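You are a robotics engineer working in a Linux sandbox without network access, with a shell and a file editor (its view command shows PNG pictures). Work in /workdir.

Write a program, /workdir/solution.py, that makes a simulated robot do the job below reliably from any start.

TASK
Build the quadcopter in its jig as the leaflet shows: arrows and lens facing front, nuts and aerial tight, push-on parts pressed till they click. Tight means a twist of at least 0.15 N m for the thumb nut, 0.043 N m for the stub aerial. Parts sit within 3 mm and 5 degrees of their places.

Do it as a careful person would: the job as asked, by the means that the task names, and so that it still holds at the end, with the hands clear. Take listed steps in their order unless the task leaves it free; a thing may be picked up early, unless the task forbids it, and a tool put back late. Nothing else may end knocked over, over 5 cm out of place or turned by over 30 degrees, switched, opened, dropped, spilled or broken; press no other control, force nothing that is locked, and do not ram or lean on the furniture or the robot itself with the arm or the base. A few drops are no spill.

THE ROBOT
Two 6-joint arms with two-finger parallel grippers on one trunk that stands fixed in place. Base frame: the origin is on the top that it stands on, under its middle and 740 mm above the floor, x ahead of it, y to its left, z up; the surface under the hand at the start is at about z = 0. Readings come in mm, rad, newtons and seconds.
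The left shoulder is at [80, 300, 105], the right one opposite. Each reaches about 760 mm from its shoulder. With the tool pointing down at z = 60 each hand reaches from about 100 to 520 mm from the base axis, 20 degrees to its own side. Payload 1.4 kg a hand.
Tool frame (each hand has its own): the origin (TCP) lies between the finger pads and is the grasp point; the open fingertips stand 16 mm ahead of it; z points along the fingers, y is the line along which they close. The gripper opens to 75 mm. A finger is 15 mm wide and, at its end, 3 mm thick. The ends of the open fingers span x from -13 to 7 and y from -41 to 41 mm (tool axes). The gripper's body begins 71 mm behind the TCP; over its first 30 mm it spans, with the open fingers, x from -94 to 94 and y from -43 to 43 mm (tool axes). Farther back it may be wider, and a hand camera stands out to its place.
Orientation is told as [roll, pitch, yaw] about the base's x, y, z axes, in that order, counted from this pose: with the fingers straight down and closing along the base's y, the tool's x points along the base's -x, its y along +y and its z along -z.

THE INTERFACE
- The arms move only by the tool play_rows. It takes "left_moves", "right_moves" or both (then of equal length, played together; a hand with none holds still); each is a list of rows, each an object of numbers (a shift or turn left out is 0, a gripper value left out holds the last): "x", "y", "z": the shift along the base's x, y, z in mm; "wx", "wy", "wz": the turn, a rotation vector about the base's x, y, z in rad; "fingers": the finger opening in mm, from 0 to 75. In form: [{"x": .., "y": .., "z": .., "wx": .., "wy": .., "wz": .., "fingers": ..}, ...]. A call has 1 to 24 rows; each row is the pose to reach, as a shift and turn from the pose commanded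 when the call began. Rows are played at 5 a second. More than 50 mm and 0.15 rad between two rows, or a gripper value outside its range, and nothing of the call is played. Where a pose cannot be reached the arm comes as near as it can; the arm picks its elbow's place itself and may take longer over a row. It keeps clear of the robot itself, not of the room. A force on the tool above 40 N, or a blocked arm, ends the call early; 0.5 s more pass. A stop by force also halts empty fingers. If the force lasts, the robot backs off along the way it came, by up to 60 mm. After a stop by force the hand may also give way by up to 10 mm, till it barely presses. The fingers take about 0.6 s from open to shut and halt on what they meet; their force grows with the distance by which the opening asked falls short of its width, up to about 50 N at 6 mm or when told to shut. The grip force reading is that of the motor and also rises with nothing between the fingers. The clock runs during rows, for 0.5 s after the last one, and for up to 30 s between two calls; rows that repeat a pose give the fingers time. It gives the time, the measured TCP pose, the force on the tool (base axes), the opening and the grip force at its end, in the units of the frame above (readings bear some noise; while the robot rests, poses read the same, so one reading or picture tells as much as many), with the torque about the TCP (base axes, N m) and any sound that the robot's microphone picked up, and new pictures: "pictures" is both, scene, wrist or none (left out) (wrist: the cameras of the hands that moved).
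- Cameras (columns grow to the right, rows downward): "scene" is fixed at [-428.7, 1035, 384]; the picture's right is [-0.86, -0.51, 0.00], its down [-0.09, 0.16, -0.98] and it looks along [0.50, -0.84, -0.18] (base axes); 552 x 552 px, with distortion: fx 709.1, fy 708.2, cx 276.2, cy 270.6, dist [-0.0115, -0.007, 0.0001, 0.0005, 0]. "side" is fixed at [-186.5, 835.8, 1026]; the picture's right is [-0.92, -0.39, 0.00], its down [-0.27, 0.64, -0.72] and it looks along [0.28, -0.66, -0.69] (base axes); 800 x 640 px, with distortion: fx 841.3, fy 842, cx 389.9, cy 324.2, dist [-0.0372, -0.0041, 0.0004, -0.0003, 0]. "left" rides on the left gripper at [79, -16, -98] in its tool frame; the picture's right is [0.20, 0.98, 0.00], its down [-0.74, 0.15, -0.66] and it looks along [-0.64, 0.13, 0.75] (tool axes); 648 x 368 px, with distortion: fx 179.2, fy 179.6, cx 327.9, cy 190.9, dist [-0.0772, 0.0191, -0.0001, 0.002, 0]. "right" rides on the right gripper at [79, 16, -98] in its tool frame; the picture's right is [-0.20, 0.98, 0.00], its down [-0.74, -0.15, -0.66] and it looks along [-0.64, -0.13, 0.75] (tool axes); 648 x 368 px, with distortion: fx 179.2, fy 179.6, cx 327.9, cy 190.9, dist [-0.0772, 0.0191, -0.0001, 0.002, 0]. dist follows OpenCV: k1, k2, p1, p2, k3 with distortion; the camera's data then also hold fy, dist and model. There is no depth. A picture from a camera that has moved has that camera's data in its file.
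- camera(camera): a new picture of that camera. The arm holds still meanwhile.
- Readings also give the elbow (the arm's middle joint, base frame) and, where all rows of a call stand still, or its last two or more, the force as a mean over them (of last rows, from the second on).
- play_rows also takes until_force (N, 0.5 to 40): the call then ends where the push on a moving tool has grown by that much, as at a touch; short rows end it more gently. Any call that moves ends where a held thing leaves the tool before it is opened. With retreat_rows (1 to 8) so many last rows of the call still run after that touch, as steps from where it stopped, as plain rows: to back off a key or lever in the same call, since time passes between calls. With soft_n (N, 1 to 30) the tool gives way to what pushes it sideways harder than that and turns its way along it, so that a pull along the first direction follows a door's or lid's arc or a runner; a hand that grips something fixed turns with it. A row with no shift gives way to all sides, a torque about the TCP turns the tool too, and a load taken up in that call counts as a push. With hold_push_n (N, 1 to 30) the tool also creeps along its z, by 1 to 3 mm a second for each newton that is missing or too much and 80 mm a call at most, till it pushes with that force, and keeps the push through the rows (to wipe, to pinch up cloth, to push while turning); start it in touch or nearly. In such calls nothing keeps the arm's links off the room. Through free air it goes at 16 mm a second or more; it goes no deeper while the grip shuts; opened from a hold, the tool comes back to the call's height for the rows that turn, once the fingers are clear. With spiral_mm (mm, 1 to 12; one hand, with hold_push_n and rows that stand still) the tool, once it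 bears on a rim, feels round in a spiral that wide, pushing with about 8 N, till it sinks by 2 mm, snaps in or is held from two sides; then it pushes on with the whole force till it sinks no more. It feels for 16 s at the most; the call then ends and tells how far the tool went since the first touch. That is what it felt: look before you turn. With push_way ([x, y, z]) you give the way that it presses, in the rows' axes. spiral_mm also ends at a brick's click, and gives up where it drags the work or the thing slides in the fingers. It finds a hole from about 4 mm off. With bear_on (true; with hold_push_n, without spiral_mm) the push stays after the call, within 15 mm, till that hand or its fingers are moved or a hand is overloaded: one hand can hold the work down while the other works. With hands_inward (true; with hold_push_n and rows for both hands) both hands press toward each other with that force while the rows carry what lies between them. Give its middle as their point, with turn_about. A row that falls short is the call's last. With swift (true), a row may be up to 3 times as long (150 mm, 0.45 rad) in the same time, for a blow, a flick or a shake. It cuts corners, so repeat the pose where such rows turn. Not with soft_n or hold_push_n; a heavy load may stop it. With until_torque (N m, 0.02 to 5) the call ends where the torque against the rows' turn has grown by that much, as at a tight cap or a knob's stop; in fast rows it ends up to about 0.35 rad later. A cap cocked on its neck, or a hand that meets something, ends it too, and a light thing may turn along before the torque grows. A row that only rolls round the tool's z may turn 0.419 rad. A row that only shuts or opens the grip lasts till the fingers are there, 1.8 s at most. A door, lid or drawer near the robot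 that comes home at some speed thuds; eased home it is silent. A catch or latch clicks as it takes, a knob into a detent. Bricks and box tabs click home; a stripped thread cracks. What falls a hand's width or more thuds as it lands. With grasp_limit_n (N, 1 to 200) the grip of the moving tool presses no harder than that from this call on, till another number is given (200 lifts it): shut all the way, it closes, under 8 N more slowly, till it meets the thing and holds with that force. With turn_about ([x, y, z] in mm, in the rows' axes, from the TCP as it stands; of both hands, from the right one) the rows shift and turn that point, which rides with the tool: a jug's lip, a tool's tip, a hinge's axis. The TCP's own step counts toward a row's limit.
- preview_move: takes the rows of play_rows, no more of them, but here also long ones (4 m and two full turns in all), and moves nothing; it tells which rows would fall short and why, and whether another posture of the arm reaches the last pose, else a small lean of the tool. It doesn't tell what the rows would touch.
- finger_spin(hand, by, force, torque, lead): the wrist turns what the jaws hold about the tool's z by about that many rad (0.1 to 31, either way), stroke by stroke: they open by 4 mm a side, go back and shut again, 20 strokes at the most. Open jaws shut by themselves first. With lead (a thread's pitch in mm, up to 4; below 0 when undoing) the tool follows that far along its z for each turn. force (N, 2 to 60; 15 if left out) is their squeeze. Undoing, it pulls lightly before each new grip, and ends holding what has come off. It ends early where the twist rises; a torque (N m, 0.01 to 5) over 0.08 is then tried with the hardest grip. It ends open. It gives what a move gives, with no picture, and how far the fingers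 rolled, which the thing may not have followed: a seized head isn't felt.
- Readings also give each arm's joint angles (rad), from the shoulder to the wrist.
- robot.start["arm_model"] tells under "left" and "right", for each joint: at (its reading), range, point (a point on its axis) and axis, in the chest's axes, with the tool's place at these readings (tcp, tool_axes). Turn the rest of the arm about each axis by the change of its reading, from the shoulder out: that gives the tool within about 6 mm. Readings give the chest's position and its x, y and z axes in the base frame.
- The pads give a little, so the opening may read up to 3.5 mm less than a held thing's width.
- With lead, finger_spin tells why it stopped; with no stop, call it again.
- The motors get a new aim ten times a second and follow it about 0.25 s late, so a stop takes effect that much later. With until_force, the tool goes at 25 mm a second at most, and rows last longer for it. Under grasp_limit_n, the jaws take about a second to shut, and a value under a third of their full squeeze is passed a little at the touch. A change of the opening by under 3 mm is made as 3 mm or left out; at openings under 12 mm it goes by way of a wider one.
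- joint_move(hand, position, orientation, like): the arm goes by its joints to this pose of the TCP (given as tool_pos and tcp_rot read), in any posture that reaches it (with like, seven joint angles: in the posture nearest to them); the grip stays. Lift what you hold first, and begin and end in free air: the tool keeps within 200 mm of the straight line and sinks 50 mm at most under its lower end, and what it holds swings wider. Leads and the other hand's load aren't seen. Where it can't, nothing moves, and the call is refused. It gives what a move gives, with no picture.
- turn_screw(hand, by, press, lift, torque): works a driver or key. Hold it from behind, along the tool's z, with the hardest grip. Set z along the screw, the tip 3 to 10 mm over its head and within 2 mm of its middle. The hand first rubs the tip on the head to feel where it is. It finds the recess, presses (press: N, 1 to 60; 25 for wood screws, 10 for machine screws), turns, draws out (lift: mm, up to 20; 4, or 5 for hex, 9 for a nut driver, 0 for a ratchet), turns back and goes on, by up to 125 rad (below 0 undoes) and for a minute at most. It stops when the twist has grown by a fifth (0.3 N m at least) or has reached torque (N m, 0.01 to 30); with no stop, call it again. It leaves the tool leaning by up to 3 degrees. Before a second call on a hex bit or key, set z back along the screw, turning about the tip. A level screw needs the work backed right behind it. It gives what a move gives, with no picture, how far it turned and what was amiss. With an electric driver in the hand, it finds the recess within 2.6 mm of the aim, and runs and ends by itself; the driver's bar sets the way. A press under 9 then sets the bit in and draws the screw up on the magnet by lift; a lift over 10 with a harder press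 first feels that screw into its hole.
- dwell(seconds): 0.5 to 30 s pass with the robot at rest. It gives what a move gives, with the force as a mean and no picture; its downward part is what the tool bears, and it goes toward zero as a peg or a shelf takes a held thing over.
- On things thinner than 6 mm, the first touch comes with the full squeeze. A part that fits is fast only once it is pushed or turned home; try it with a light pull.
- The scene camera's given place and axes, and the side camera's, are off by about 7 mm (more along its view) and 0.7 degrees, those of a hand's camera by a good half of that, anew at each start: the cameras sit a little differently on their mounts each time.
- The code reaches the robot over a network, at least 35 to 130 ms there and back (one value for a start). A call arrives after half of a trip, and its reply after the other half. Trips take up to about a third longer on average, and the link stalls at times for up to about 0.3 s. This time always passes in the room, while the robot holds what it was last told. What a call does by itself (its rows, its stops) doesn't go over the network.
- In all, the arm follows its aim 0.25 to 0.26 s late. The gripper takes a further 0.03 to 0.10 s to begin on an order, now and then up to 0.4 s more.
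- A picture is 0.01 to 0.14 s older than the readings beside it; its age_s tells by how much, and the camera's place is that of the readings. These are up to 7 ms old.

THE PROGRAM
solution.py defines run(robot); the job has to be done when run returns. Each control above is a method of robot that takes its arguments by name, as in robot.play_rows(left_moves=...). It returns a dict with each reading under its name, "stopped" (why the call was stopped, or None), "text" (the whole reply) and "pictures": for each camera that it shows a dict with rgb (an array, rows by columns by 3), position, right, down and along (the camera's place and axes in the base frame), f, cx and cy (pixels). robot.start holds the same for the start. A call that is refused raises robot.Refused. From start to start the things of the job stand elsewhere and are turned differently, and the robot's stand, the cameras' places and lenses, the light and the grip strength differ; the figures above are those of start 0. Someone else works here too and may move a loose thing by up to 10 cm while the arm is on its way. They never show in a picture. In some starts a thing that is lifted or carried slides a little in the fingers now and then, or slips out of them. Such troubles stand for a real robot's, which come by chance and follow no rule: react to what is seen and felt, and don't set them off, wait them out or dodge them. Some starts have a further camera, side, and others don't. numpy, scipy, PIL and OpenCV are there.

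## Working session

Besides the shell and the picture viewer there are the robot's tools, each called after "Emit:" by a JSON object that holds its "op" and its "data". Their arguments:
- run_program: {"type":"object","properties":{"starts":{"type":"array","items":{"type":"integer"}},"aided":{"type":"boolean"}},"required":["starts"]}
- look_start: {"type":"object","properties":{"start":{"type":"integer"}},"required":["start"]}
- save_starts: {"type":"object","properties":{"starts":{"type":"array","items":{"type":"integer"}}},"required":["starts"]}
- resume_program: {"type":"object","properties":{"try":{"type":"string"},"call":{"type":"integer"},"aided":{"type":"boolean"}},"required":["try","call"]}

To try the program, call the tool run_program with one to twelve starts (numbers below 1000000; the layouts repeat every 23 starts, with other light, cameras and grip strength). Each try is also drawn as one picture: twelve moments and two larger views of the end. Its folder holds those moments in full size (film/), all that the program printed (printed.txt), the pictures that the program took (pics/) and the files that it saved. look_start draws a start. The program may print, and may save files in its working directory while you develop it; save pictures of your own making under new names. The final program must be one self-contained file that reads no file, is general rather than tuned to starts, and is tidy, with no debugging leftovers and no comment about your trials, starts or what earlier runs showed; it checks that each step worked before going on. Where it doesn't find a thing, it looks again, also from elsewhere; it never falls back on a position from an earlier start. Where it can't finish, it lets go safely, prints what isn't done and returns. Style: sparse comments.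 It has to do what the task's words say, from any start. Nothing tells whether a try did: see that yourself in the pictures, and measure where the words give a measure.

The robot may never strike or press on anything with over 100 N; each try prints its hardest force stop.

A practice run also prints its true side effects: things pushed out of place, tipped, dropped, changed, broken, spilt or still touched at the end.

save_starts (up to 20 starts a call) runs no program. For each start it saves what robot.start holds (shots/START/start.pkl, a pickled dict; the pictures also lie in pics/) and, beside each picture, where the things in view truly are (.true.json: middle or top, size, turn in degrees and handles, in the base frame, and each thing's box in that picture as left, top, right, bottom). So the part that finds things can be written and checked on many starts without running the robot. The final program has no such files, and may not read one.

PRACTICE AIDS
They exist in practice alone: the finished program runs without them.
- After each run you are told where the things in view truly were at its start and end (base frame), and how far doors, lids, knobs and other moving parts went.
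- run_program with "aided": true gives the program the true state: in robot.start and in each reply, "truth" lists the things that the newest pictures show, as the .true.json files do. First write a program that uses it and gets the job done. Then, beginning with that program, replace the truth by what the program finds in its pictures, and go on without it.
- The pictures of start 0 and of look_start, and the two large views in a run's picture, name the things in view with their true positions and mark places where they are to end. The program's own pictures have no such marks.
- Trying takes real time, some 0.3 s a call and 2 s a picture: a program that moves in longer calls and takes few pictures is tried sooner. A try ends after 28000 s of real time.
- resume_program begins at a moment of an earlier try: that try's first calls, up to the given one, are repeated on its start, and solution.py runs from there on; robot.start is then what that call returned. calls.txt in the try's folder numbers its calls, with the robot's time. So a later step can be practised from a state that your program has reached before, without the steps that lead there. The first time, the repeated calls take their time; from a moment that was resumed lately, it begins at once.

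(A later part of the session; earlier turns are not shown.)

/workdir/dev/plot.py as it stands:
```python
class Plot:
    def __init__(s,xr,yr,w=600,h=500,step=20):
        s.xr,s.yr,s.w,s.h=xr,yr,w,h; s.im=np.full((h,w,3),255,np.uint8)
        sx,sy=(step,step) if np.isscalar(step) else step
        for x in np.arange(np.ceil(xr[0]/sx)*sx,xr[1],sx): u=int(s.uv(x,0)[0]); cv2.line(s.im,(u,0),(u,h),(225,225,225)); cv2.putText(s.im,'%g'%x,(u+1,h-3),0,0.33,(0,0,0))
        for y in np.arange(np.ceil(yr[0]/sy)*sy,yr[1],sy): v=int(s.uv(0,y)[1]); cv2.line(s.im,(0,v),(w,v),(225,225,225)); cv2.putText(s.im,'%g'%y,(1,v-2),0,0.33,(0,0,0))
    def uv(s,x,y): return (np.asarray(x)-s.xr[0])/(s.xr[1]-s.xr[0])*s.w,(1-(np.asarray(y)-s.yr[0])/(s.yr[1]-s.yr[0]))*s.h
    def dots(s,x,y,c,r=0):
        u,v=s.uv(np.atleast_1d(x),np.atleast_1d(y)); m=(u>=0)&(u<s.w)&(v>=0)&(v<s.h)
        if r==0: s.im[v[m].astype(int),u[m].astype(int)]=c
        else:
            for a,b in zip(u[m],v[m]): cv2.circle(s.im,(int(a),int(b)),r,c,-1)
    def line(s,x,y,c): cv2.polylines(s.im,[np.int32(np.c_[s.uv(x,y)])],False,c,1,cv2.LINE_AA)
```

Emit:
{"op": "run_program", "data": {"starts": [138,139,140,141,142,143,144,145,146,147,148,149]}}

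```text
start 138: the program ran to its end; ended at 2339 s after 1239 calls; force stops 0; side effects: none; picture: runs/050_start138/film.png
truly, at the start (base frame, mm): motor arm middle [304.0, 113.0, 14.0], turned -177.0 degrees; motor arm middle [166.0, 13.0, 14.0], turned -161.0 degrees; motor arm middle [453.0, 48.0, 14.0], turned 169.0 degrees; motor arm middle [396.0, 188.0, 14.0], turned 98.0 degrees; power board middle [108.0, -134.0, 10.0], turned -150.0 degrees; small battery middle [489.0, 198.0, 13.0], turned 88.0 degrees; thumb nut middle [342.0, 157.0, 10.0], turned -91.0 degrees; thumb nut middle [250.0, 210.0, 10.0], turned -90.0 degrees; thumb nut middle [295.0, 269.0, 10.0], turned -129.0 degrees; thumb nut middle [238.0, 267.0, 10.0], turned -121.0 degrees; flight controller middle [548.0, -389.0, 5.0], turned 136.0 degrees; dome cover middle [246.0, -215.0, 20.0], turned -71.0 degrees; nose camera middle [160.0, 114.0, 12.0], turned 71.0 degrees; stub aerial middle [364.0, 319.0, 7.0], turned -75.0 degrees; positioning puck middle [421.0, -238.0, 12.0], turned -117.0 degrees; teal propeller middle [472.0, -350.0, 9.0], turned -137.0 degrees
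truly, at the end (base frame, mm): motor arm middle [332.0, -132.0, 44.0], turned -135.0 degrees; motor arm middle [437.0, -133.0, 44.0], turned -45.0 degrees; motor arm middle [333.0, -26.0, 44.0], turned 134.0 degrees; motor arm middle [437.0, -27.0, 44.0], turned 45.0 degrees; power board middle [384.0, -81.0, 44.0], turned -91.0 degrees; small battery middle [453.0, -81.0, 43.0], turned -91.0 degrees; thumb nut middle [419.0, -46.0, 47.0], turned 110.0 degrees; thumb nut middle [351.0, -114.0, 47.0], turned 131.0 degrees; thumb nut middle [419.0, -114.0, 47.0], turned 100.0 degrees; thumb nut middle [351.0, -46.0, 47.0], turned 120.0 degrees; flight controller middle [384.0, -81.0, 54.0], turned -91.0 degrees; dome cover middle [384.0, -81.0, 58.0], turned -12.0 degrees; nose camera middle [318.0, -79.0, 42.0], turned -90.0 degrees; stub aerial middle [384.0, -140.0, 57.0], turned -94.0 degrees; positioning puck middle [386.0, -20.0, 47.0], turned -140.0 degrees; teal propeller middle [464.0, -161.0, 60.0], turned 135.0 degrees
Trying again: the motor arm has slipped out.
Trying again: the motor arm is not where it was.
Trying again: the motor arm is not where it was.
Trying again: the motor arm has slipped out.
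The quadcopter is built.

start 139: the program ran to its end; ended at 2724 s after 1437 calls; force stops 0; side effects: none; picture: runs/050_start139/film.png
truly, at the start (base frame, mm): motor arm middle [236.0, -12.0, 14.0], turned -106.0 degrees; motor arm middle [333.0, 321.0, 14.0], turned 145.0 degrees; motor arm middle [382.0, 220.0, 14.0], turned -14.0 degrees; motor arm middle [208.0, 124.0, 14.0], turned 154.0 degrees; power board middle [333.0, -106.0, 10.0], turned -91.0 degrees; small battery middle [116.0, 391.0, 13.0], turned -82.0 degrees; thumb nut middle [235.0, 354.0, 10.0], turned -125.0 degrees; thumb nut middle [181.0, 483.0, 10.0], turned -85.0 degrees; thumb nut middle [457.0, 442.0, 10.0], turned -105.0 degrees; thumb nut middle [337.0, 451.0, 10.0], turned -168.0 degrees; flight controller middle [232.0, -259.0, 5.0], turned 54.0 degrees; dome cover middle [620.0, -245.0, 20.0], turned -177.0 degrees; nose camera middle [610.0, 368.0, 12.0], turned 178.0 degrees; stub aerial middle [428.0, 509.0, 21.0], turned -118.0 degrees; positioning puck middle [302.0, -226.0, 12.0], turned -26.0 degrees; teal propeller middle [141.0, -91.0, 9.0], turned 129.0 degrees
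truly, at the end (base frame, mm): motor arm middle [332.0, 123.0, 44.0], turned 135.0 degrees; motor arm middle [332.0, 16.0, 44.0], turned -135.0 degrees; motor arm middle [438.0, 17.0, 44.0], turned -45.0 degrees; motor arm middle [437.0, 123.0, 44.0], turned 45.0 degrees; power board middle [385.0, 71.0, 44.0], turned -90.0 degrees; small battery middle [454.0, 70.0, 43.0], turned 90.0 degrees; thumb nut middle [419.0, 104.0, 47.0], turned -102.0 degrees; thumb nut middle [351.0, 36.0, 47.0], turned -29.0 degrees; thumb nut middle [351.0, 104.0, 47.0], turned -10.0 degrees; thumb nut middle [419.0, 36.0, 47.0], turned 85.0 degrees; flight controller middle [385.0, 71.0, 54.0], turned -90.0 degrees; dome cover middle [385.0, 71.0, 58.0], turned 4.0 degrees; nose camera middle [318.0, 70.0, 42.0], turned -90.0 degrees; stub aerial middle [384.0, 10.0, 57.0], turned -57.0 degrees; positioning puck middle [385.0, 130.0, 47.0], turned 43.0 degrees; teal propeller middle [465.0, -11.0, 60.0], turned 135.0 degrees
Trying again: the motor arm has slid in the fingers.
Trying again: the power board has slid in the fingers.
Trying again: the dome cover has slid in the fingers.
Trying again: something has been moved.
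Trying again: the fingers have shut on 0 mm, which is not the stub aerial.
Trying again: the stub aerial is not where it was.
The quadcopter is built.

start 140: the program ran to its end; ended at 2110 s after 1044 calls; force stops 0; side effects: none; picture: runs/050_start140/film.png
truly, at the start (base frame, mm): motor arm middle [234.0, 320.0, 14.0], turned 80.0 degrees; motor arm middle [386.0, 210.0, 14.0], turned -167.0 degrees; motor arm middle [460.0, 300.0, 14.0], turned -62.0 degrees; motor arm middle [340.0, 332.0, 14.0], turned -82.0 degrees; power board middle [226.0, -120.0, 10.0], turned 44.0 degrees; small battery middle [166.0, 398.0, 13.0], turned 51.0 degrees; thumb nut middle [257.0, 421.0, 10.0], turned -65.0 degrees; thumb nut middle [262.0, 485.0, 10.0], turned -63.0 degrees; thumb nut middle [388.0, 401.0, 10.0], turned -86.0 degrees; thumb nut middle [335.0, 497.0, 10.0], turned -96.0 degrees; flight controller middle [201.0, 18.0, 5.0], turned 48.0 degrees; dome cover middle [280.0, -362.0, 20.0], turned -136.0 degrees; nose camera middle [479.0, 400.0, 12.0], turned 145.0 degrees; stub aerial middle [433.0, 460.0, 21.0], turned -92.0 degrees; positioning puck middle [343.0, -112.0, 12.0], turned -175.0 degrees; teal propeller middle [210.0, 108.0, 9.0], turned 105.0 degrees
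truly, at the end (base frame, mm): motor arm middle [333.0, 17.0, 44.0], turned -133.0 degrees; motor arm middle [333.0, 124.0, 44.0], turned 134.0 degrees; motor arm middle [437.0, 17.0, 44.0], turned -46.0 degrees; motor arm middle [438.0, 123.0, 44.0], turned 46.0 degrees; power board middle [385.0, 70.0, 44.0], turned -91.0 degrees; small battery middle [454.0, 70.0, 43.0], turned 90.0 degrees; thumb nut middle [419.0, 104.0, 47.0], turned -26.0 degrees; thumb nut middle [351.0, 36.0, 47.0], turned -18.0 degrees; thumb nut middle [419.0, 36.0, 47.0], turned 175.0 degrees; thumb nut middle [351.0, 104.0, 47.0], turned -178.0 degrees; flight controller middle [385.0, 70.0, 54.0], turned -91.0 degrees; dome cover middle [385.0, 70.0, 58.0], turned -78.0 degrees; nose camera middle [319.0, 71.0, 42.0], turned -90.0 degrees; stub aerial middle [385.0, 10.0, 57.0], turned -166.0 degrees; positioning puck middle [386.0, 130.0, 47.0], turned 80.0 degrees; teal propeller middle [464.0, -10.0, 60.0], turned 135.0 degrees
Trying again: the motor arm has slid in the fingers.
The quadcopter is built.

start 141: the program ran to its end; ended at 2292 s after 1193 calls; force stops 0; side effects: none; picture: runs/050_start141/film.png
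truly, at the start (base frame, mm): motor arm middle [87.0, 46.0, 14.0], turned -100.0 degrees; motor arm middle [162.0, 415.0, 14.0], turned -92.0 degrees; motor arm middle [171.0, 277.0, 14.0], turned -91.0 degrees; motor arm middle [396.0, 164.0, 14.0], turned -27.0 degrees; power board middle [262.0, -173.0, 10.0], turned -26.0 degrees; small battery middle [294.0, 238.0, 13.0], turned -128.0 degrees; thumb nut middle [226.0, 240.0, 10.0], turned -116.0 degrees; thumb nut middle [328.0, 377.0, 10.0], turned 3.0 degrees; thumb nut middle [268.0, 357.0, 10.0], turned -88.0 degrees; thumb nut middle [250.0, 446.0, 10.0], turned -92.0 degrees; flight controller middle [154.0, -351.0, 5.0], turned -179.0 degrees; dome cover middle [283.0, -336.0, 20.0], turned -26.0 degrees; nose camera middle [412.0, 307.0, 12.0], turned 110.0 degrees; stub aerial middle [392.0, 464.0, 7.0], turned 119.0 degrees; positioning puck middle [127.0, -40.0, 12.0], turned 92.0 degrees; teal propeller middle [57.0, -137.0, 9.0], turned -94.0 degrees
truly, at the end (base frame, mm): motor arm middle [282.0, 73.0, 44.0], turned 135.0 degrees; motor arm middle [282.0, -33.0, 44.0], turned -135.0 degrees; motor arm middle [388.0, -33.0, 44.0], turned -46.0 degrees; motor arm middle [387.0, 73.0, 44.0], turned 47.0 degrees; power board middle [334.0, 20.0, 44.0], turned -91.0 degrees; small battery middle [404.0, 19.0, 43.0], turned -90.0 degrees; thumb nut middle [301.0, 54.0, 47.0], turned -138.0 degrees; thumb nut middle [369.0, -14.0, 47.0], turned -113.0 degrees; thumb nut middle [369.0, 54.0, 47.0], turned -107.0 degrees; thumb nut middle [301.0, -14.0, 47.0], turned -50.0 degrees; flight controller middle [334.0, 20.0, 54.0], turned -91.0 degrees; dome cover middle [334.0, 20.0, 58.0], turned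 79.0 degrees; nose camera middle [269.0, 21.0, 42.0], turned -90.0 degrees; stub aerial middle [335.0, -40.0, 57.0], turned 158.0 degrees; positioning puck middle [336.0, 80.0, 47.0], turned -14.0 degrees; teal propeller middle [255.0, 100.0, 60.0], turned -45.0 degrees
Trying again: the right arm was held up on its way.
Trying again: the right arm was held up on its way.
The quadcopter is built.

start 142: the program ran to its end; ended at 2312 s after 1255 calls; force stops 0; side effects: none; picture: runs/050_start142/film.png
truly, at the start (base frame, mm): motor arm middle [202.0, 23.0, 14.0], turned -120.0 degrees; motor arm middle [317.0, 288.0, 14.0], turned 35.0 degrees; motor arm middle [371.0, 174.0, 14.0], turned -3.0 degrees; motor arm middle [542.0, 320.0, 14.0], turned -42.0 degrees; power board middle [217.0, -205.0, 10.0], turned 127.0 degrees; small battery middle [244.0, 178.0, 13.0], turned -141.0 degrees; thumb nut middle [191.0, 323.0, 10.0], turned -77.0 degrees; thumb nut middle [136.0, 398.0, 10.0], turned -36.0 degrees; thumb nut middle [403.0, 357.0, 10.0], turned -100.0 degrees; thumb nut middle [318.0, 414.0, 10.0], turned -91.0 degrees; flight controller middle [249.0, -68.0, 5.0], turned -158.0 degrees; dome cover middle [380.0, -388.0, 20.0], turned -167.0 degrees; nose camera middle [507.0, 459.0, 12.0], turned -81.0 degrees; stub aerial middle [371.0, 454.0, 21.0], turned -110.0 degrees; positioning puck middle [392.0, -145.0, 12.0], turned -171.0 degrees; teal propeller middle [280.0, -431.0, 9.0], turned -26.0 degrees
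truly, at the end (base frame, mm): motor arm middle [437.0, -33.0, 44.0], turned -45.0 degrees; motor arm middle [438.0, 72.0, 44.0], turned 44.0 degrees; motor arm middle [332.0, -33.0, 44.0], turned -134.0 degrees; motor arm middle [332.0, 73.0, 44.0], turned 135.0 degrees; power board middle [384.0, 20.0, 44.0], turned -90.0 degrees; small battery middle [453.0, 20.0, 43.0], turned -90.0 degrees; thumb nut middle [351.0, -14.0, 47.0], turned 114.0 degrees; thumb nut middle [351.0, 54.0, 47.0], turned 175.0 degrees; thumb nut middle [419.0, -14.0, 47.0], turned 147.0 degrees; thumb nut middle [419.0, 54.0, 47.0], turned 179.0 degrees; flight controller middle [384.0, 20.0, 54.0], turned -90.0 degrees; dome cover middle [384.0, 20.0, 58.0], turned -177.0 degrees; nose camera middle [318.0, 21.0, 42.0], turned -90.0 degrees; stub aerial middle [384.0, -40.0, 57.0], turned 175.0 degrees; positioning puck middle [386.0, 80.0, 47.0], turned 79.0 degrees; teal propeller middle [305.0, 100.0, 60.0], turned 136.0 degrees
Trying again: something has been moved.
The quadcopter is built.

start 143: the program ran to its end; ended at 2195 s after 1155 calls; force stops 0; side effects: none; picture: runs/050_start143/film.png
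truly, at the start (base frame, mm): motor arm middle [231.0, 53.0, 14.0], turned -35.0 degrees; motor arm middle [533.0, 328.0, 14.0], turned -121.0 degrees; motor arm middle [313.0, 150.0, 14.0], turned 165.0 degrees; motor arm middle [402.0, 65.0, 14.0], turned -30.0 degrees; power board middle [399.0, -321.0, 10.0], turned -19.0 degrees; small battery middle [143.0, 178.0, 13.0], turned 141.0 degrees; thumb nut middle [343.0, 218.0, 10.0], turned -112.0 degrees; thumb nut middle [239.0, 353.0, 10.0], turned -123.0 degrees; thumb nut middle [425.0, 209.0, 10.0], turned -90.0 degrees; thumb nut middle [350.0, 312.0, 10.0], turned -64.0 degrees; flight controller middle [161.0, -412.0, 5.0], turned -38.0 degrees; dome cover middle [271.0, -496.0, 20.0], turned -155.0 degrees; nose camera middle [485.0, 66.0, 12.0], turned -22.0 degrees; stub aerial middle [278.0, 220.0, 7.0], turned -52.0 degrees; positioning puck middle [185.0, -84.0, 12.0], turned 173.0 degrees; teal propeller middle [423.0, -448.0, 9.0], turned -177.0 degrees
truly, at the end (base frame, mm): motor arm middle [437.0, -27.0, 44.0], turned 46.0 degrees; motor arm middle [332.0, -133.0, 44.0], turned -134.0 degrees; motor arm middle [333.0, -27.0, 44.0], turned 134.0 degrees; motor arm middle [437.0, -133.0, 44.0], turned -47.0 degrees; power board middle [384.0, -80.0, 44.0], turned -91.0 degrees; small battery middle [453.0, -81.0, 43.0], turned 90.0 degrees; thumb nut middle [419.0, -46.0, 47.0], turned 122.0 degrees; thumb nut middle [351.0, -46.0, 47.0], turned 73.0 degrees; thumb nut middle [419.0, -114.0, 47.0], turned -79.0 degrees; thumb nut middle [351.0, -114.0, 47.0], turned 138.0 degrees; flight controller middle [384.0, -80.0, 54.0], turned -91.0 degrees; dome cover middle [384.0, -80.0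, 58.0], turned -111.0 degrees; nose camera middle [318.0, -79.0, 42.0], turned -91.0 degrees; stub aerial middle [384.0, -140.0, 57.0], turned -123.0 degrees; positioning puck middle [385.0, -20.0, 47.0], turned 78.0 degrees; teal propeller middle [463.0, -161.0, 60.0], turned -46.0 degrees
The quadcopter is built.

start 144: the program ran to its end; ended at 2151 s after 1076 calls; force stops 0; side effects: none; picture: runs/050_start144/film.png
truly, at the start (base frame, mm): motor arm middle [213.0, 114.0, 14.0], turned -40.0 degrees; motor arm middle [560.0, 380.0, 14.0], turned 180.0 degrees; motor arm middle [426.0, 205.0, 14.0], turned -110.0 degrees; motor arm middle [539.0, 256.0, 14.0], turned -19.0 degrees; power board middle [142.0, -169.0, 10.0], turned 75.0 degrees; small battery middle [152.0, 222.0, 13.0], turned -55.0 degrees; thumb nut middle [352.0, 272.0, 10.0], turned -71.0 degrees; thumb nut middle [270.0, 376.0, 10.0], turned -90.0 degrees; thumb nut middle [363.0, 324.0, 10.0], turned -67.0 degrees; thumb nut middle [292.0, 443.0, 10.0], turned -119.0 degrees; flight controller middle [409.0, -202.0, 5.0], turned 167.0 degrees; dome cover middle [275.0, -335.0, 20.0], turned -25.0 degrees; nose camera middle [356.0, 183.0, 12.0], turned -165.0 degrees; stub aerial middle [263.0, 310.0, 7.0], turned 79.0 degrees; positioning puck middle [388.0, -149.0, 12.0], turned -17.0 degrees; teal propeller middle [226.0, -82.0, 9.0], turned -14.0 degrees
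truly, at the end (base frame, mm): motor arm middle [438.0, 72.0, 44.0], turned 44.0 degrees; motor arm middle [332.0, 73.0, 44.0], turned 136.0 degrees; motor arm middle [438.0, -34.0, 44.0], turned -45.0 degrees; motor arm middle [332.0, -33.0, 44.0], turned -134.0 degrees; power board middle [385.0, 20.0, 44.0], turned -91.0 degrees; small battery middle [453.0, 20.0, 43.0], turned 90.0 degrees; thumb nut middle [419.0, -14.0, 47.0], turned -172.0 degrees; thumb nut middle [419.0, 54.0, 47.0], turned -171.0 degrees; thumb nut middle [351.0, -14.0, 47.0], turned -151.0 degrees; thumb nut middle [351.0, 54.0, 47.0], turned 134.0 degrees; flight controller middle [385.0, 20.0, 54.0], turned -92.0 degrees; dome cover middle [385.0, 20.0, 58.0], turned 95.0 degrees; nose camera middle [319.0, 20.0, 42.0], turned -90.0 degrees; stub aerial middle [385.0, -40.0, 57.0], turned -104.0 degrees; positioning puck middle [386.0, 80.0, 47.0], turned 35.0 degrees; teal propeller middle [465.0, -61.0, 60.0], turned -44.0 degrees
Trying again: the motor arm has slid in the fingers.
Trying again: the dome cover has slid in the fingers.
The quadcopter is built.

start 145: the program ran to its end; ended at 2508 s after 1230 calls; force stops 0; side effects: none; picture: runs/050_start145/film.png
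truly, at the start (base frame, mm): motor arm middle [472.0, 216.0, 14.0], turned -125.0 degrees; motor arm middle [206.0, 24.0, 14.0], turned -62.0 degrees; motor arm middle [435.0, 348.0, 14.0], turned 2.0 degrees; motor arm middle [262.0, 167.0, 14.0], turned -15.0 degrees; power board middle [300.0, -224.0, 10.0], turned 17.0 degrees; small battery middle [212.0, 225.0, 13.0], turned -5.0 degrees; thumb nut middle [135.0, 313.0, 10.0], turned -103.0 degrees; thumb nut middle [207.0, 331.0, 10.0], turned -96.0 degrees; thumb nut middle [321.0, 303.0, 10.0], turned -54.0 degrees; thumb nut middle [306.0, 436.0, 10.0], turned -83.0 degrees; flight controller middle [433.0, -225.0, 5.0], turned -130.0 degrees; dome cover middle [364.0, -388.0, 20.0], turned 31.0 degrees; nose camera middle [496.0, 443.0, 12.0], turned 136.0 degrees; stub aerial middle [250.0, 430.0, 7.0], turned -137.0 degrees; positioning puck middle [207.0, -78.0, 12.0], turned -89.0 degrees; teal propeller middle [124.0, -169.0, 9.0], turned -175.0 degrees
truly, at the end (base frame, mm): motor arm middle [332.0, 73.0, 44.0], turned 135.0 degrees; motor arm middle [438.0, 72.0, 44.0], turned 44.0 degrees; motor arm middle [437.0, -34.0, 44.0], turned -46.0 degrees; motor arm middle [332.0, -33.0, 44.0], turned -134.0 degrees; power board middle [385.0, 19.0, 44.0], turned -91.0 degrees; small battery middle [454.0, 20.0, 43.0], turned 90.0 degrees; thumb nut middle [351.0, 54.0, 47.0], turned -140.0 degrees; thumb nut middle [351.0, -14.0, 47.0], turned 101.0 degrees; thumb nut middle [419.0, 54.0, 47.0], turned -116.0 degrees; thumb nut middle [419.0, -14.0, 47.0], turned -113.0 degrees; flight controller middle [385.0, 19.0, 54.0], turned -91.0 degrees; dome cover middle [385.0, 19.0, 58.0], turned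 44.0 degrees; nose camera middle [318.0, 21.0, 42.0], turned -90.0 degrees; stub aerial middle [384.0, -40.0, 57.0], turned 154.0 degrees; positioning puck middle [386.0, 80.0, 47.0], turned 138.0 degrees; teal propeller middle [464.0, -61.0, 60.0], turned -46.0 degrees
Trying again: something has been moved.
Trying again: the motor arm has slipped out.
Trying again: the motor arm has slipped out.
Trying again: the thumb nut has slipped out.
Trying again: the nose camera lies in another way than it seemed.
Trying again: the positioning puck has slipped out.
The quadcopter is built.

start 146: the program ran to its end; ended at 2077 s after 1098 calls; force stops 0; side effects: none; picture: runs/050_start146/film.png
truly, at the start (base frame, mm): motor arm middle [439.0, 394.0, 14.0], turned 90.0 degrees; motor arm middle [173.0, -28.0, 14.0], turned 145.0 degrees; motor arm middle [445.0, 101.0, 14.0], turned -7.0 degrees; motor arm middle [440.0, 214.0, 14.0], turned 133.0 degrees; power board middle [304.0, -212.0, 10.0], turned 91.0 degrees; small battery middle [277.0, 229.0, 13.0], turned -70.0 degrees; thumb nut middle [173.0, 230.0, 10.0], turned -92.0 degrees; thumb nut middle [220.0, 374.0, 10.0], turned -105.0 degrees; thumb nut middle [354.0, 290.0, 10.0], turned -74.0 degrees; thumb nut middle [216.0, 280.0, 10.0], turned -128.0 degrees; flight controller middle [380.0, -400.0, 5.0], turned -175.0 degrees; dome cover middle [580.0, -340.0, 20.0], turned -159.0 degrees; nose camera middle [589.0, 274.0, 12.0], turned -107.0 degrees; stub aerial middle [529.0, 341.0, 7.0], turned -138.0 degrees; positioning puck middle [438.0, -174.0, 12.0], turned -19.0 degrees; teal propeller middle [349.0, -305.0, 9.0], turned -29.0 degrees
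truly, at the end (base frame, mm): motor arm middle [437.0, 24.0, 44.0], turned 46.0 degrees; motor arm middle [438.0, -83.0, 44.0], turned -45.0 degrees; motor arm middle [331.0, -83.0, 44.0], turned -135.0 degrees; motor arm middle [332.0, 22.0, 44.0], turned 136.0 degrees; power board middle [384.0, -30.0, 44.0], turned -91.0 degrees; small battery middle [453.0, -31.0, 43.0], turned -90.0 degrees; thumb nut middle [351.0, 4.0, 47.0], turned -127.0 degrees; thumb nut middle [419.0, -64.0, 47.0], turned -16.0 degrees; thumb nut middle [419.0, 4.0, 47.0], turned -137.0 degrees; thumb nut middle [351.0, -64.0, 47.0], turned 66.0 degrees; flight controller middle [384.0, -30.0, 54.0], turned -91.0 degrees; dome cover middle [384.0, -30.0, 58.0], turned -161.0 degrees; nose camera middle [318.0, -30.0, 42.0], turned -90.0 degrees; stub aerial middle [385.0, -90.0, 57.0], turned 12.0 degrees; positioning puck middle [385.0, 30.0, 47.0], turned -159.0 degrees; teal propeller middle [465.0, -110.0, 60.0], turned 136.0 degrees
Trying again: the thumb nut has slid in the fingers.
Trying again: the battery has slid in the fingers.
Trying again: the battery has slid in the fingers.
The quadcopter is built.

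start 147: the program ran to its end; ended at 2271 s after 1184 calls; force stops 0; side effects: none; picture: runs/050_start147/film.png
truly, at the start (base frame, mm): motor arm middle [164.0, 255.0, 14.0], turned -78.0 degrees; motor arm middle [239.0, 231.0, 14.0], turned 98.0 degrees; motor arm middle [659.0, 396.0, 14.0], turned -55.0 degrees; motor arm middle [355.0, 265.0, 14.0], turned -55.0 degrees; power board middle [172.0, 59.0, 10.0], turned -17.0 degrees; small battery middle [432.0, 362.0, 13.0], turned 34.0 degrees; thumb nut middle [271.0, 404.0, 10.0], turned 94.0 degrees; thumb nut middle [268.0, 454.0, 10.0], turned -62.0 degrees; thumb nut middle [267.0, 318.0, 10.0], turned -55.0 degrees; thumb nut middle [407.0, 427.0, 10.0], turned -77.0 degrees; flight controller middle [396.0, -269.0, 5.0], turned 156.0 degrees; dome cover middle [169.0, -321.0, 20.0], turned -62.0 degrees; nose camera middle [71.0, 454.0, 12.0], turned -83.0 degrees; stub aerial middle [357.0, 352.0, 21.0], turned -123.0 degrees; positioning puck middle [454.0, -366.0, 12.0], turned 171.0 degrees; teal propeller middle [232.0, -56.0, 9.0], turned 172.0 degrees
truly, at the end (base frame, mm): motor arm middle [332.0, 17.0, 44.0], turned -135.0 degrees; motor arm middle [438.0, 122.0, 44.0], turned 44.0 degrees; motor arm middle [333.0, 124.0, 44.0], turned 134.0 degrees; motor arm middle [437.0, 17.0, 44.0], turned -46.0 degrees; power board middle [385.0, 71.0, 44.0], turned -91.0 degrees; small battery middle [454.0, 69.0, 43.0], turned 89.0 degrees; thumb nut middle [419.0, 104.0, 47.0], turned 7.0 degrees; thumb nut middle [419.0, 36.0, 47.0], turned 176.0 degrees; thumb nut middle [351.0, 36.0, 47.0], turned -5.0 degrees; thumb nut middle [351.0, 104.0, 47.0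], turned 1.0 degrees; dome cover middle [385.0, 71.0, 58.0], turned 27.0 degrees; nose camera middle [318.0, 71.0, 42.0], turned -91.0 degrees; stub aerial middle [384.0, 10.0, 57.0], turned 176.0 degrees; positioning puck middle [386.0, 130.0, 47.0], turned -35.0 degrees; teal propeller middle [464.0, -11.0, 60.0], turned 134.0 degrees; orange propeller middle [305.0, -10.0, 60.0], turned 45.0 degrees
Trying again: the nose camera has not clicked.
Trying again: the nose camera is not where it was.
Trying again: the nose camera lies in another way than it seemed.
The quadcopter is built.

start 148: the program ran to its end; ended at 2237 s after 1155 calls; force stops 0; side effects: none; picture: runs/050_start148/film.png
truly, at the start (base frame, mm): motor arm middle [521.0, 250.0, 14.0], turned 167.0 degrees; motor arm middle [451.0, 108.0, 14.0], turned 21.0 degrees; motor arm middle [385.0, 185.0, 14.0], turned -6.0 degrees; motor arm middle [253.0, 78.0, 14.0], turned -75.0 degrees; power board middle [289.0, -299.0, 10.0], turned -89.0 degrees; small battery middle [190.0, 327.0, 13.0], turned -133.0 degrees; thumb nut middle [158.0, 186.0, 10.0], turned -69.0 degrees; thumb nut middle [180.0, 235.0, 10.0], turned -121.0 degrees; thumb nut middle [347.0, 258.0, 10.0], turned -125.0 degrees; thumb nut middle [264.0, 227.0, 10.0], turned -81.0 degrees; flight controller middle [221.0, -24.0, 5.0], turned 47.0 degrees; dome cover middle [154.0, -402.0, 20.0], turned 52.0 degrees; nose camera middle [473.0, 184.0, 12.0], turned 170.0 degrees; stub aerial middle [418.0, 331.0, 21.0], turned -68.0 degrees; positioning puck middle [391.0, -248.0, 12.0], turned 40.0 degrees; teal propeller middle [506.0, -413.0, 9.0], turned -144.0 degrees
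truly, at the end (base frame, mm): motor arm middle [332.0, -132.0, 44.0], turned -135.0 degrees; motor arm middle [438.0, -27.0, 44.0], turned 45.0 degrees; motor arm middle [332.0, -26.0, 44.0], turned 135.0 degrees; motor arm middle [437.0, -134.0, 44.0], turned -46.0 degrees; power board middle [385.0, -80.0, 44.0], turned -91.0 degrees; small battery middle [453.0, -80.0, 43.0], turned 89.0 degrees; thumb nut middle [419.0, -114.0, 47.0], turned -155.0 degrees; thumb nut middle [351.0, -46.0, 47.0], turned 120.0 degrees; thumb nut middle [419.0, -46.0, 47.0], turned -167.0 degrees; thumb nut middle [351.0, -114.0, 47.0], turned 18.0 degrees; flight controller middle [385.0, -80.0, 54.0], turned -92.0 degrees; dome cover middle [385.0, -80.0, 58.0], turned -57.0 degrees; nose camera middle [318.0, -79.0, 42.0], turned -90.0 degrees; stub aerial middle [384.0, -140.0, 57.0], turned -25.0 degrees; positioning puck middle [386.0, -20.0, 47.0], turned 99.0 degrees; teal propeller middle [306.0, 1.0, 60.0], turned -45.0 degrees
Trying again: the dome cover has slid in the fingers.
The quadcopter is built.

start 149: the program ran to its end; ended at 1859 s after 826 calls; force stops 0; side effects: none; picture: runs/050_start149/film.png
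truly, at the start (base frame, mm): motor arm middle [210.0, 119.0, 14.0], turned 168.0 degrees; motor arm middle [141.0, 250.0, 14.0], turned 100.0 degrees; motor arm middle [354.0, 135.0, 14.0], turned 87.0 degrees; motor arm middle [524.0, 270.0, 14.0], turned 145.0 degrees; power board middle [339.0, -258.0, 10.0], turned -108.0 degrees; small battery middle [419.0, 269.0, 13.0], turned -164.0 degrees; thumb nut middle [257.0, 221.0, 10.0], turned 19.0 degrees; thumb nut middle [244.0, 349.0, 10.0], turned 38.0 degrees; thumb nut middle [351.0, 243.0, 10.0], turned -82.0 degrees; thumb nut middle [306.0, 290.0, 10.0], turned -85.0 degrees; flight controller middle [649.0, -477.0, 5.0], turned -141.0 degrees; dome cover middle [352.0, -386.0, 20.0], turned 3.0 degrees; nose camera middle [352.0, 355.0, 12.0], turned 19.0 degrees; stub aerial middle [425.0, 360.0, 7.0], turned 154.0 degrees; positioning puck middle [463.0, -371.0, 12.0], turned 140.0 degrees; teal propeller middle [159.0, -64.0, 9.0], turned 57.0 degrees
truly, at the end (base frame, mm): motor arm middle [438.0, -28.0, 44.0], turned 45.0 degrees; motor arm middle [332.0, -132.0, 44.0], turned -135.0 degrees; motor arm middle [437.0, -133.0, 44.0], turned -45.0 degrees; motor arm middle [333.0, -26.0, 44.0], turned 135.0 degrees; power board middle [385.0, -80.0, 44.0], turned -90.0 degrees; small battery middle [419.0, 269.0, 13.0], turned -164.0 degrees; thumb nut middle [351.0, -114.0, 47.0], turned -63.0 degrees; thumb nut middle [351.0, -46.0, 47.0], turned -33.0 degrees; thumb nut middle [419.0, -46.0, 47.0], turned -120.0 degrees; thumb nut middle [419.0, -114.0, 47.0], turned -79.0 degrees; flight controller middle [649.0, -477.0, 5.0], turned -141.0 degrees; dome cover middle [352.0, -386.0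, 20.0], turned 3.0 degrees; nose camera middle [352.0, 355.0, 12.0], turned 19.0 degrees; stub aerial middle [425.0, 360.0, 7.0], turned 154.0 degrees; positioning puck middle [463.0, -371.0, 12.0], turned 140.0 degrees; teal propeller middle [159.0, -64.0, 9.0], turned 57.0 degrees
Trying again: something has been moved.
Trying again: the motor arm has slipped out.
Trying again: the motor arm has slid in the fingers.
Trying again: the flight controller lies in another way than it seemed.
Trying again: the flight controller lies in another way than it seemed.
Trying again: the right hand has met something.
Trying again: the flight controller lies in another way than it seemed.
Trying again: the right hand has met something.
Trying again: the flight controller lies in another way than it seemed.
Trying again: the flight controller lies in another way than it seemed.
Trying again: the flight controller lies in another way than it seemed.
Trying again: the flight controller lies in another way than it seemed.
Trying again: the flight controller lies in another way than it seemed.
Trying again: the flight controller lies in another way than it seemed.
Trying again: the flight controller lies in another way than it seemed.
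Trying again: the right hand has met something.
Trying again: the right hand has met something.
Trying again: the flight controller lies in another way than it seemed.
Trying again: the flight controller lies in another way than it seemed.
Stopping: the flight controller could not be fitted.
Not done: flight controller (not fitted); dome cover (not fitted); battery (not fitted); nose camera (not fitted); positioning puck (not fitted); stub aerial (not fitted); orange propeller (not fitted); teal propeller (not fitted); orange propeller (not fitted); teal propeller (not fitted).
```

```bash
cd /workdir; ls runs/050_start149 runs/050_start149/film; ls runs/050_start149/pics | grep -c png; ls runs/050_start149/pics | tail -12; tail -5 runs/050_start149/calls.txt; cat dev/lib.py | sed -n 20,60p | cut -c1-220; cat dev/tools.py | head -60 | cut -c1-200
```

```text
runs/050_start149:
calls.txt
film
film.png
pics
printed.txt
solution.py

runs/050_start149/film:
00_0s.png
01_56s.png
02_100s.png
03_201s.png
04_312s.png
05_434s.png
06_669s.png
07_874s.png
08_1082s.png
09_1345s.png
10_1577s.png
11_1859s.png
163
873_right.json
873_right.png
875_right.json
875_right.png
878_right.json
878_right.png
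882_right.json
882_right.png
885_right.json
885_right.png
888_right.json
888_right.png
822 1847.6 s play_rows
823 1848.9 s play_rows
824 1853.3 s play_rows
825 1854.1 s play_rows
826 1858.8 s play_rows
def find_pic(folder,d):
    fs=[f for f in sorted(glob.glob('/workdir/runs/%s/pics/*_%s.png'%(folder,d['side'])),key=lambda f:abs(int(os.path.basename(f).split('_')[0])-1.3*d['call']))]
    for f in fs:
        if f not in HASH: HASH[f]=int(cv2.imread(f)[::3,::3].sum())
        if HASH[f]==d['hash']: return cv2.imread(f)[...,::-1].copy()
HASH={}
def view_of(d,folder):
    v=object.__new__(View); d=dict({'gap':75},**d); v.riders=[]
    if 'raw' in d: v.exposure=Exposure(np.uint8(d.pop('raw')))
    else: v.exposure=Exposure(find_pic(folder,d),d.pop('gain'),d.pop('light'))
    v.__dict__.update(d); v.riders=[(gripper_model(round(v.gap)),inv(MOUNT[v.side]))]; return v
class load_notes:
    def __init__(s,folder): s.folder=folder; s.L=get_all('/workdir/runs/%s/notes.pkl'%folder)
    def __len__(s): return len(s.L)
    def __getitem__(s,k): tag,d,b=s.L[k]; return tag,view_of(d,s.folder),b
def load_views(folder): return [view_of(d,folder) for d in get_all('/workdir/runs/%s/views.pkl'%folder)]
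import pickle,json,glob,sys,time,os
np.set_printoptions(precision=2,suppress=True,linewidth=170)
def draw(view,e,scale=3,crop=None,gamma=0.8,pad=15):
    uv=e.uv if e is not None else np.zeros((0,2))
    if crop is None:
        if len(uv)==0: crop=(0,0,648,368)
        else:
            lo=np.maximum(uv.min(0)-pad,0).astype(int); hi=np.minimum(uv.max(0)+pad,view.size).astype(int); crop=(*lo,*hi)
    x0,y0,x1,y1=crop
    im=(255*np.clip(view.layers().image[y0:y1,x0:x1]/255,0,1)**gamma).astype(np.uint8)
    im=cv2.resize(im,None,fx=scale,fy=scale,interpolation=cv2.INTER_CUBIC)
    for k,p in enumerate(uv):
        q=(p-[x0,y0]+0.5)*scale-0.5
        good=hasattr(e,'miss') and e.score[k]>0.25 and abs(e.miss[k])<0.8
        cv2.circle(im,(int(q[0]*8),int(q[1]*8)),6,(0,255,0) if good else (255,0,255),-1,cv2.LINE_AA,3)
    return im[:,:,::-1].copy()
def montage(ims,cols,name='a',labels=None):
    h=max(i.shape[0] for i in ims); w=max(i.shape[1] for i in ims)
    W=np.zeros((((len(ims)+cols-1)//cols)*h,cols*w,3),np.uint8)
    for i,im in enumerate(ims):
        im=im.copy()
        if labels: cv2.putText(im,str(labels[i]),(3,12),0,0.42,(0,255,255),1)
        W[i//cols*h:i//cols*h+im.shape[0],i%cols*w:i%cols*w+im.shape[1]]=im
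    cv2.imwrite('/workdir/pics/%s.png'%name,W)
def rectify(c,o,a,b,ra,rb,S,grid=10,gamma=0.7):
    A=np.arange(ra[0],ra[1],1/S*np.sign(ra[1]-ra[0])); B=np.arange(rb[0],rb[1],1/S*np.sign(rb[1]-rb[0]))
    P=np.array(o)+A[None,:,None]*np.array(a)+B[:,None,None]*np.array(b)
    uv=c.project(P).astype(np.float32)
    im=cv2.remap(c.layers().image,uv[...,0],uv[...,1],cv2.INTER_CUBIC)
    im=(255*np.clip(im/255.,0,1)**gamma).astype(np.uint8)
    if grid:
        for v in range(int(np.ceil(min(ra)/grid))*grid,int(max(ra))+1,grid):
            x=int(abs(v-ra[0])*S); cv2.putText(im,str(v),(x-6,10),0,0.3,(255,255,0),1)
            for w in range(int(np.ceil(min(rb)/grid))*grid,int(max(rb))+1,grid):
                y=int(abs(w-rb[0])*S)
                if x<im.shape[1] and y<im.shape[0]: im[y:y+2,x:x+2]=(0,255,255)
        for w in range(int(np.ceil(min(rb)/grid))*grid,int(max(rb))+1,grid): cv2.putText(im,str(w),(0,int(abs(w-rb[0])*S)+3),0,0.3,(255,255,0),1)
    return im[:,:,::-1].copy()
def fit_dims(make,D,keys,groups,reach=2,rounds=3,sig=3.0,verbose=True):
    """groups: list of (views,bodies); bodies[0] uses the model being measured."""
    D0=dict(D)
    for rd in range(rounds):
        M=Model(make(D))
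        dP=[]
        for k in keys:
            D2=dict(D); D2[k]+=0.01
            c=np.vstack([s.points for s in make(D2)])
            dP.append((c[M.first]*(1-M.share[:,None])+c[M.second]*M.share[:,None]-M.points)/0.01)
        dP=np.array(dP)
        Hs=np.eye(len(keys))/sig**2; gs=np.array([D0[k]-D[k] for k in keys])/sig**2
        sup=[]
        for views,bodies in groups:
            bodies[0].model=M
            free=[i for i in views+bodies if i.spread is not None]
            for i in free:
                if not hasattr(i,'T0'): i.T0=i.T
            es=fit(views,bodies,(reach,reach))
            sup.append(bodies[0].support)
            n=6*len(free); H=np.zeros((n+len(keys),)*2); g=np.zeros(n+len(keys))
            sl={id(i):slice(6*k,6*k+6) for k,i in enumerate(free)}
```

View /workdir/runs/050_start149/film.png

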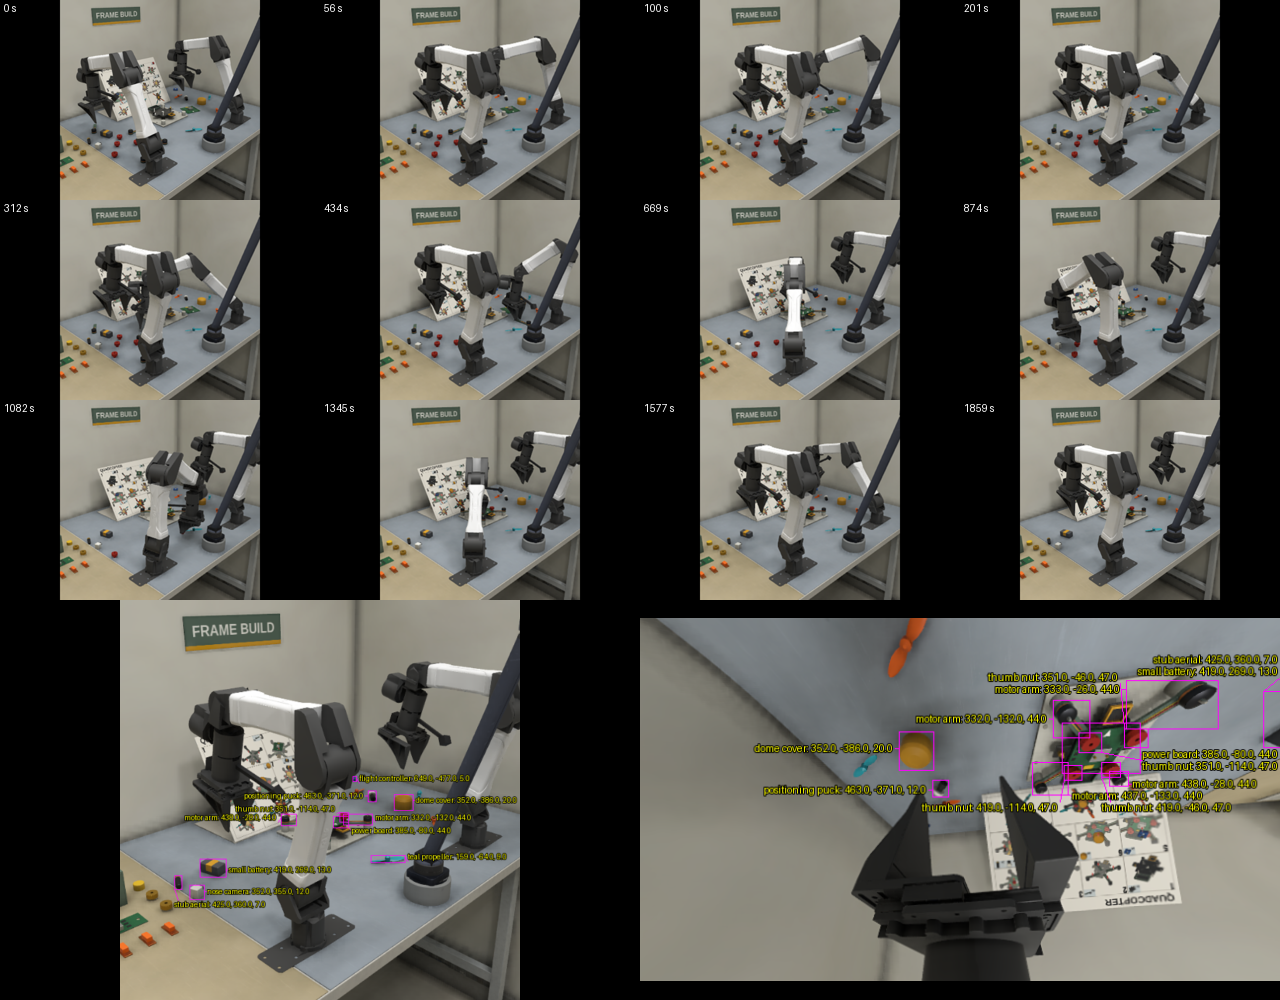

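View /workdir/runs/050_start147/film.png

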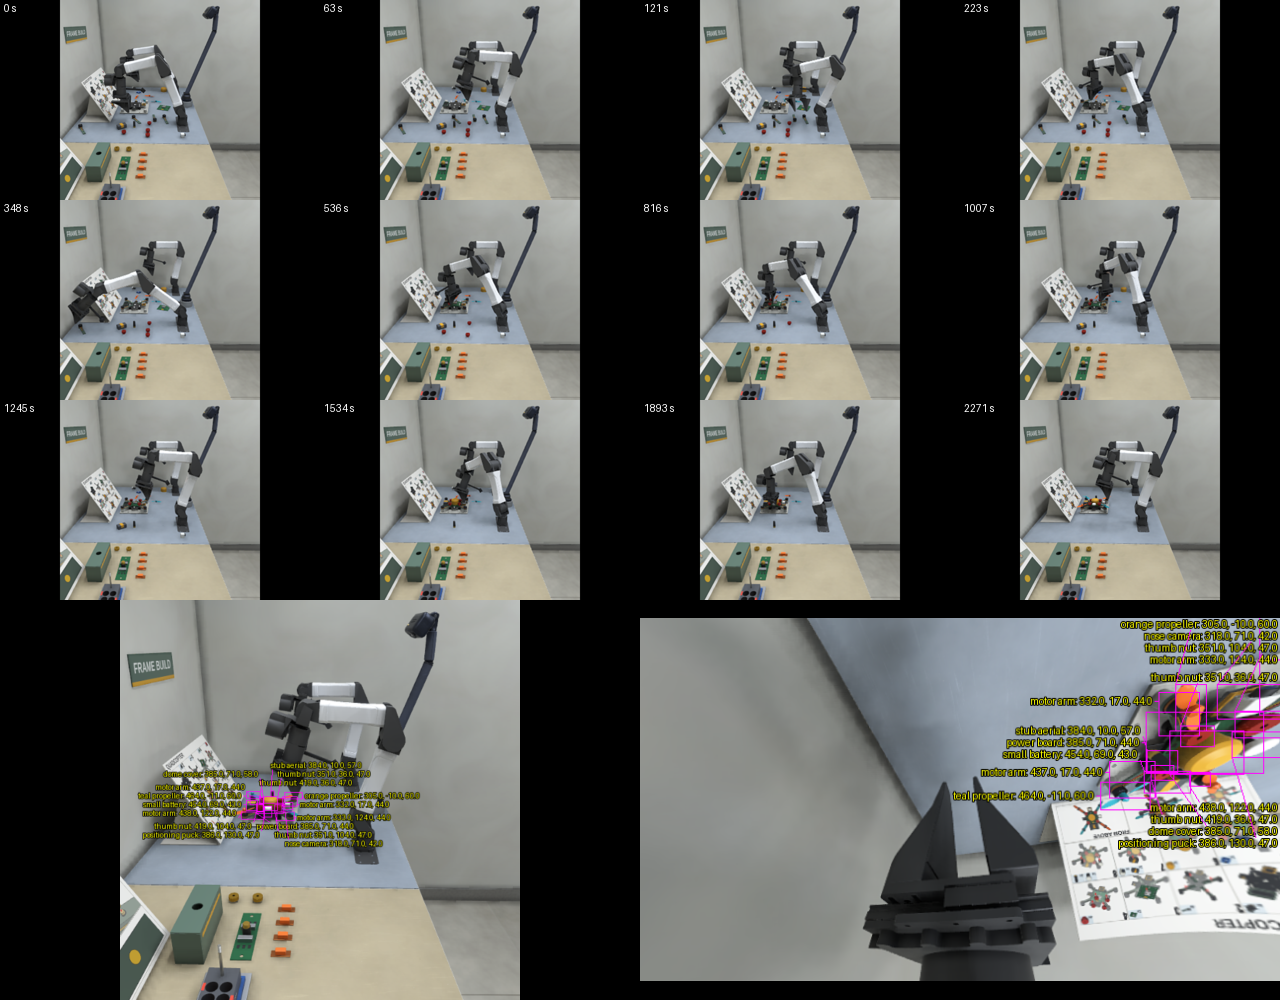

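```bash
cd /workdir; python - <<'EOF'
import glob,cv2,numpy as np,json,os
fs=sorted(glob.glob('runs/050_start149/pics/*_right.png'),key=lambda f:int(os.path.basename(f).split('_')[0]))
print(len(fs)); 
for f in fs[-36:]:
    j=json.load(open(f[:-3]+'json')); print(os.path.basename(f),np.round(j['position']),np.round(j['along'],2))
sel=fs[-34:-22]
ims=[cv2.resize(cv2.imread(f),None,fx=0.75,fy=0.75) for f in sel]
for im,f in zip(ims,sel): cv2.putText(im,os.path.basename(f),(3,12),0,0.45,(0,255,255),1)
cv2.imwrite('pics/a149.png',np.vstack([np.hstack(ims[k:k+3]) for k in range(0,12,3)]))
EOF
```

```text
105
726_right.png [ 588. -361.   52.] [ 0.49 -0.86 -0.13]
743_right.png [ 546. -484.  243.] [ 0.42  0.39 -0.82]
745_right.png [ 546. -478.  230.] [ 0.41  0.39 -0.83]
749_right.png [ 530. -437.   57.] [ 0.94 -0.3  -0.17]
754_right.png [ 549. -479.  241.] [ 0.42  0.39 -0.82]
756_right.png [ 547. -479.  229.] [ 0.4   0.39 -0.83]
759_right.png [ 530. -440.   59.] [ 0.94 -0.3  -0.17]
773_right.png [ 554. -478.  228.] [ 0.41  0.39 -0.83]
776_right.png [ 545. -408.   57.] [ 0.84 -0.52 -0.17]
780_right.png [ 547. -480.  243.] [ 0.41  0.39 -0.82]
782_right.png [ 547. -480.  229.] [ 0.41  0.39 -0.83]
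786_right.png [ 530. -440.   58.] [ 0.94 -0.3  -0.17]
790_right.png [ 548. -480.  242.] [ 0.42  0.39 -0.82]
792_right.png [ 547. -478.  229.] [ 0.4   0.39 -0.83]
795_right.png [ 531. -435.   57.] [ 0.94 -0.3  -0.17]
799_right.png [ 548. -478.  243.] [ 0.41  0.39 -0.82]
801_right.png [ 546. -478.  228.] [ 0.41  0.39 -0.83]
804_right.png [ 531. -438.   57.] [ 0.94 -0.31 -0.17]
808_right.png [ 549. -480.  240.] [ 0.41  0.39 -0.82]
811_right.png [ 545. -479.  229.] [ 0.41  0.39 -0.83]
814_right.png [ 531. -437.   57.] [ 0.94 -0.3  -0.18]
819_right.png [ 548. -479.  242.] [ 0.41  0.39 -0.83]
821_right.png [ 574. -510.  164.] [ 0.42  0.54 -0.73]
824_right.png [ 530. -438.   53.] [ 0.94 -0.3  -0.18]
826_right.png [ 554. -479.  227.] [ 0.41  0.39 -0.82]
830_right.png [ 589. -363.   55.] [ 0.5  -0.86 -0.14]
832_right.png [ 549. -490.  228.] [ 0.41  0.39 -0.83]
836_right.png [ 588. -361.   50.] [ 0.49 -0.86 -0.13]
851_right.png [ 552. -488.  229.] [ 0.41  0.39 -0.83]
855_right.png [ 589. -364.   53.] [ 0.49 -0.86 -0.13]
873_right.png [ 549. -484.  243.] [ 0.41  0.39 -0.82]
875_right.png [ 547. -478.  228.] [ 0.4   0.39 -0.83]
878_right.png [ 531. -438.   58.] [ 0.94 -0.3  -0.17]
882_right.png [ 550. -478.  242.] [ 0.41  0.39 -0.82]
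885_right.png [ 547. -479.  229.] [ 0.4   0.38 -0.83]
888_right.png [ 530. -438.   57.] [ 0.93 -0.31 -0.17]
```

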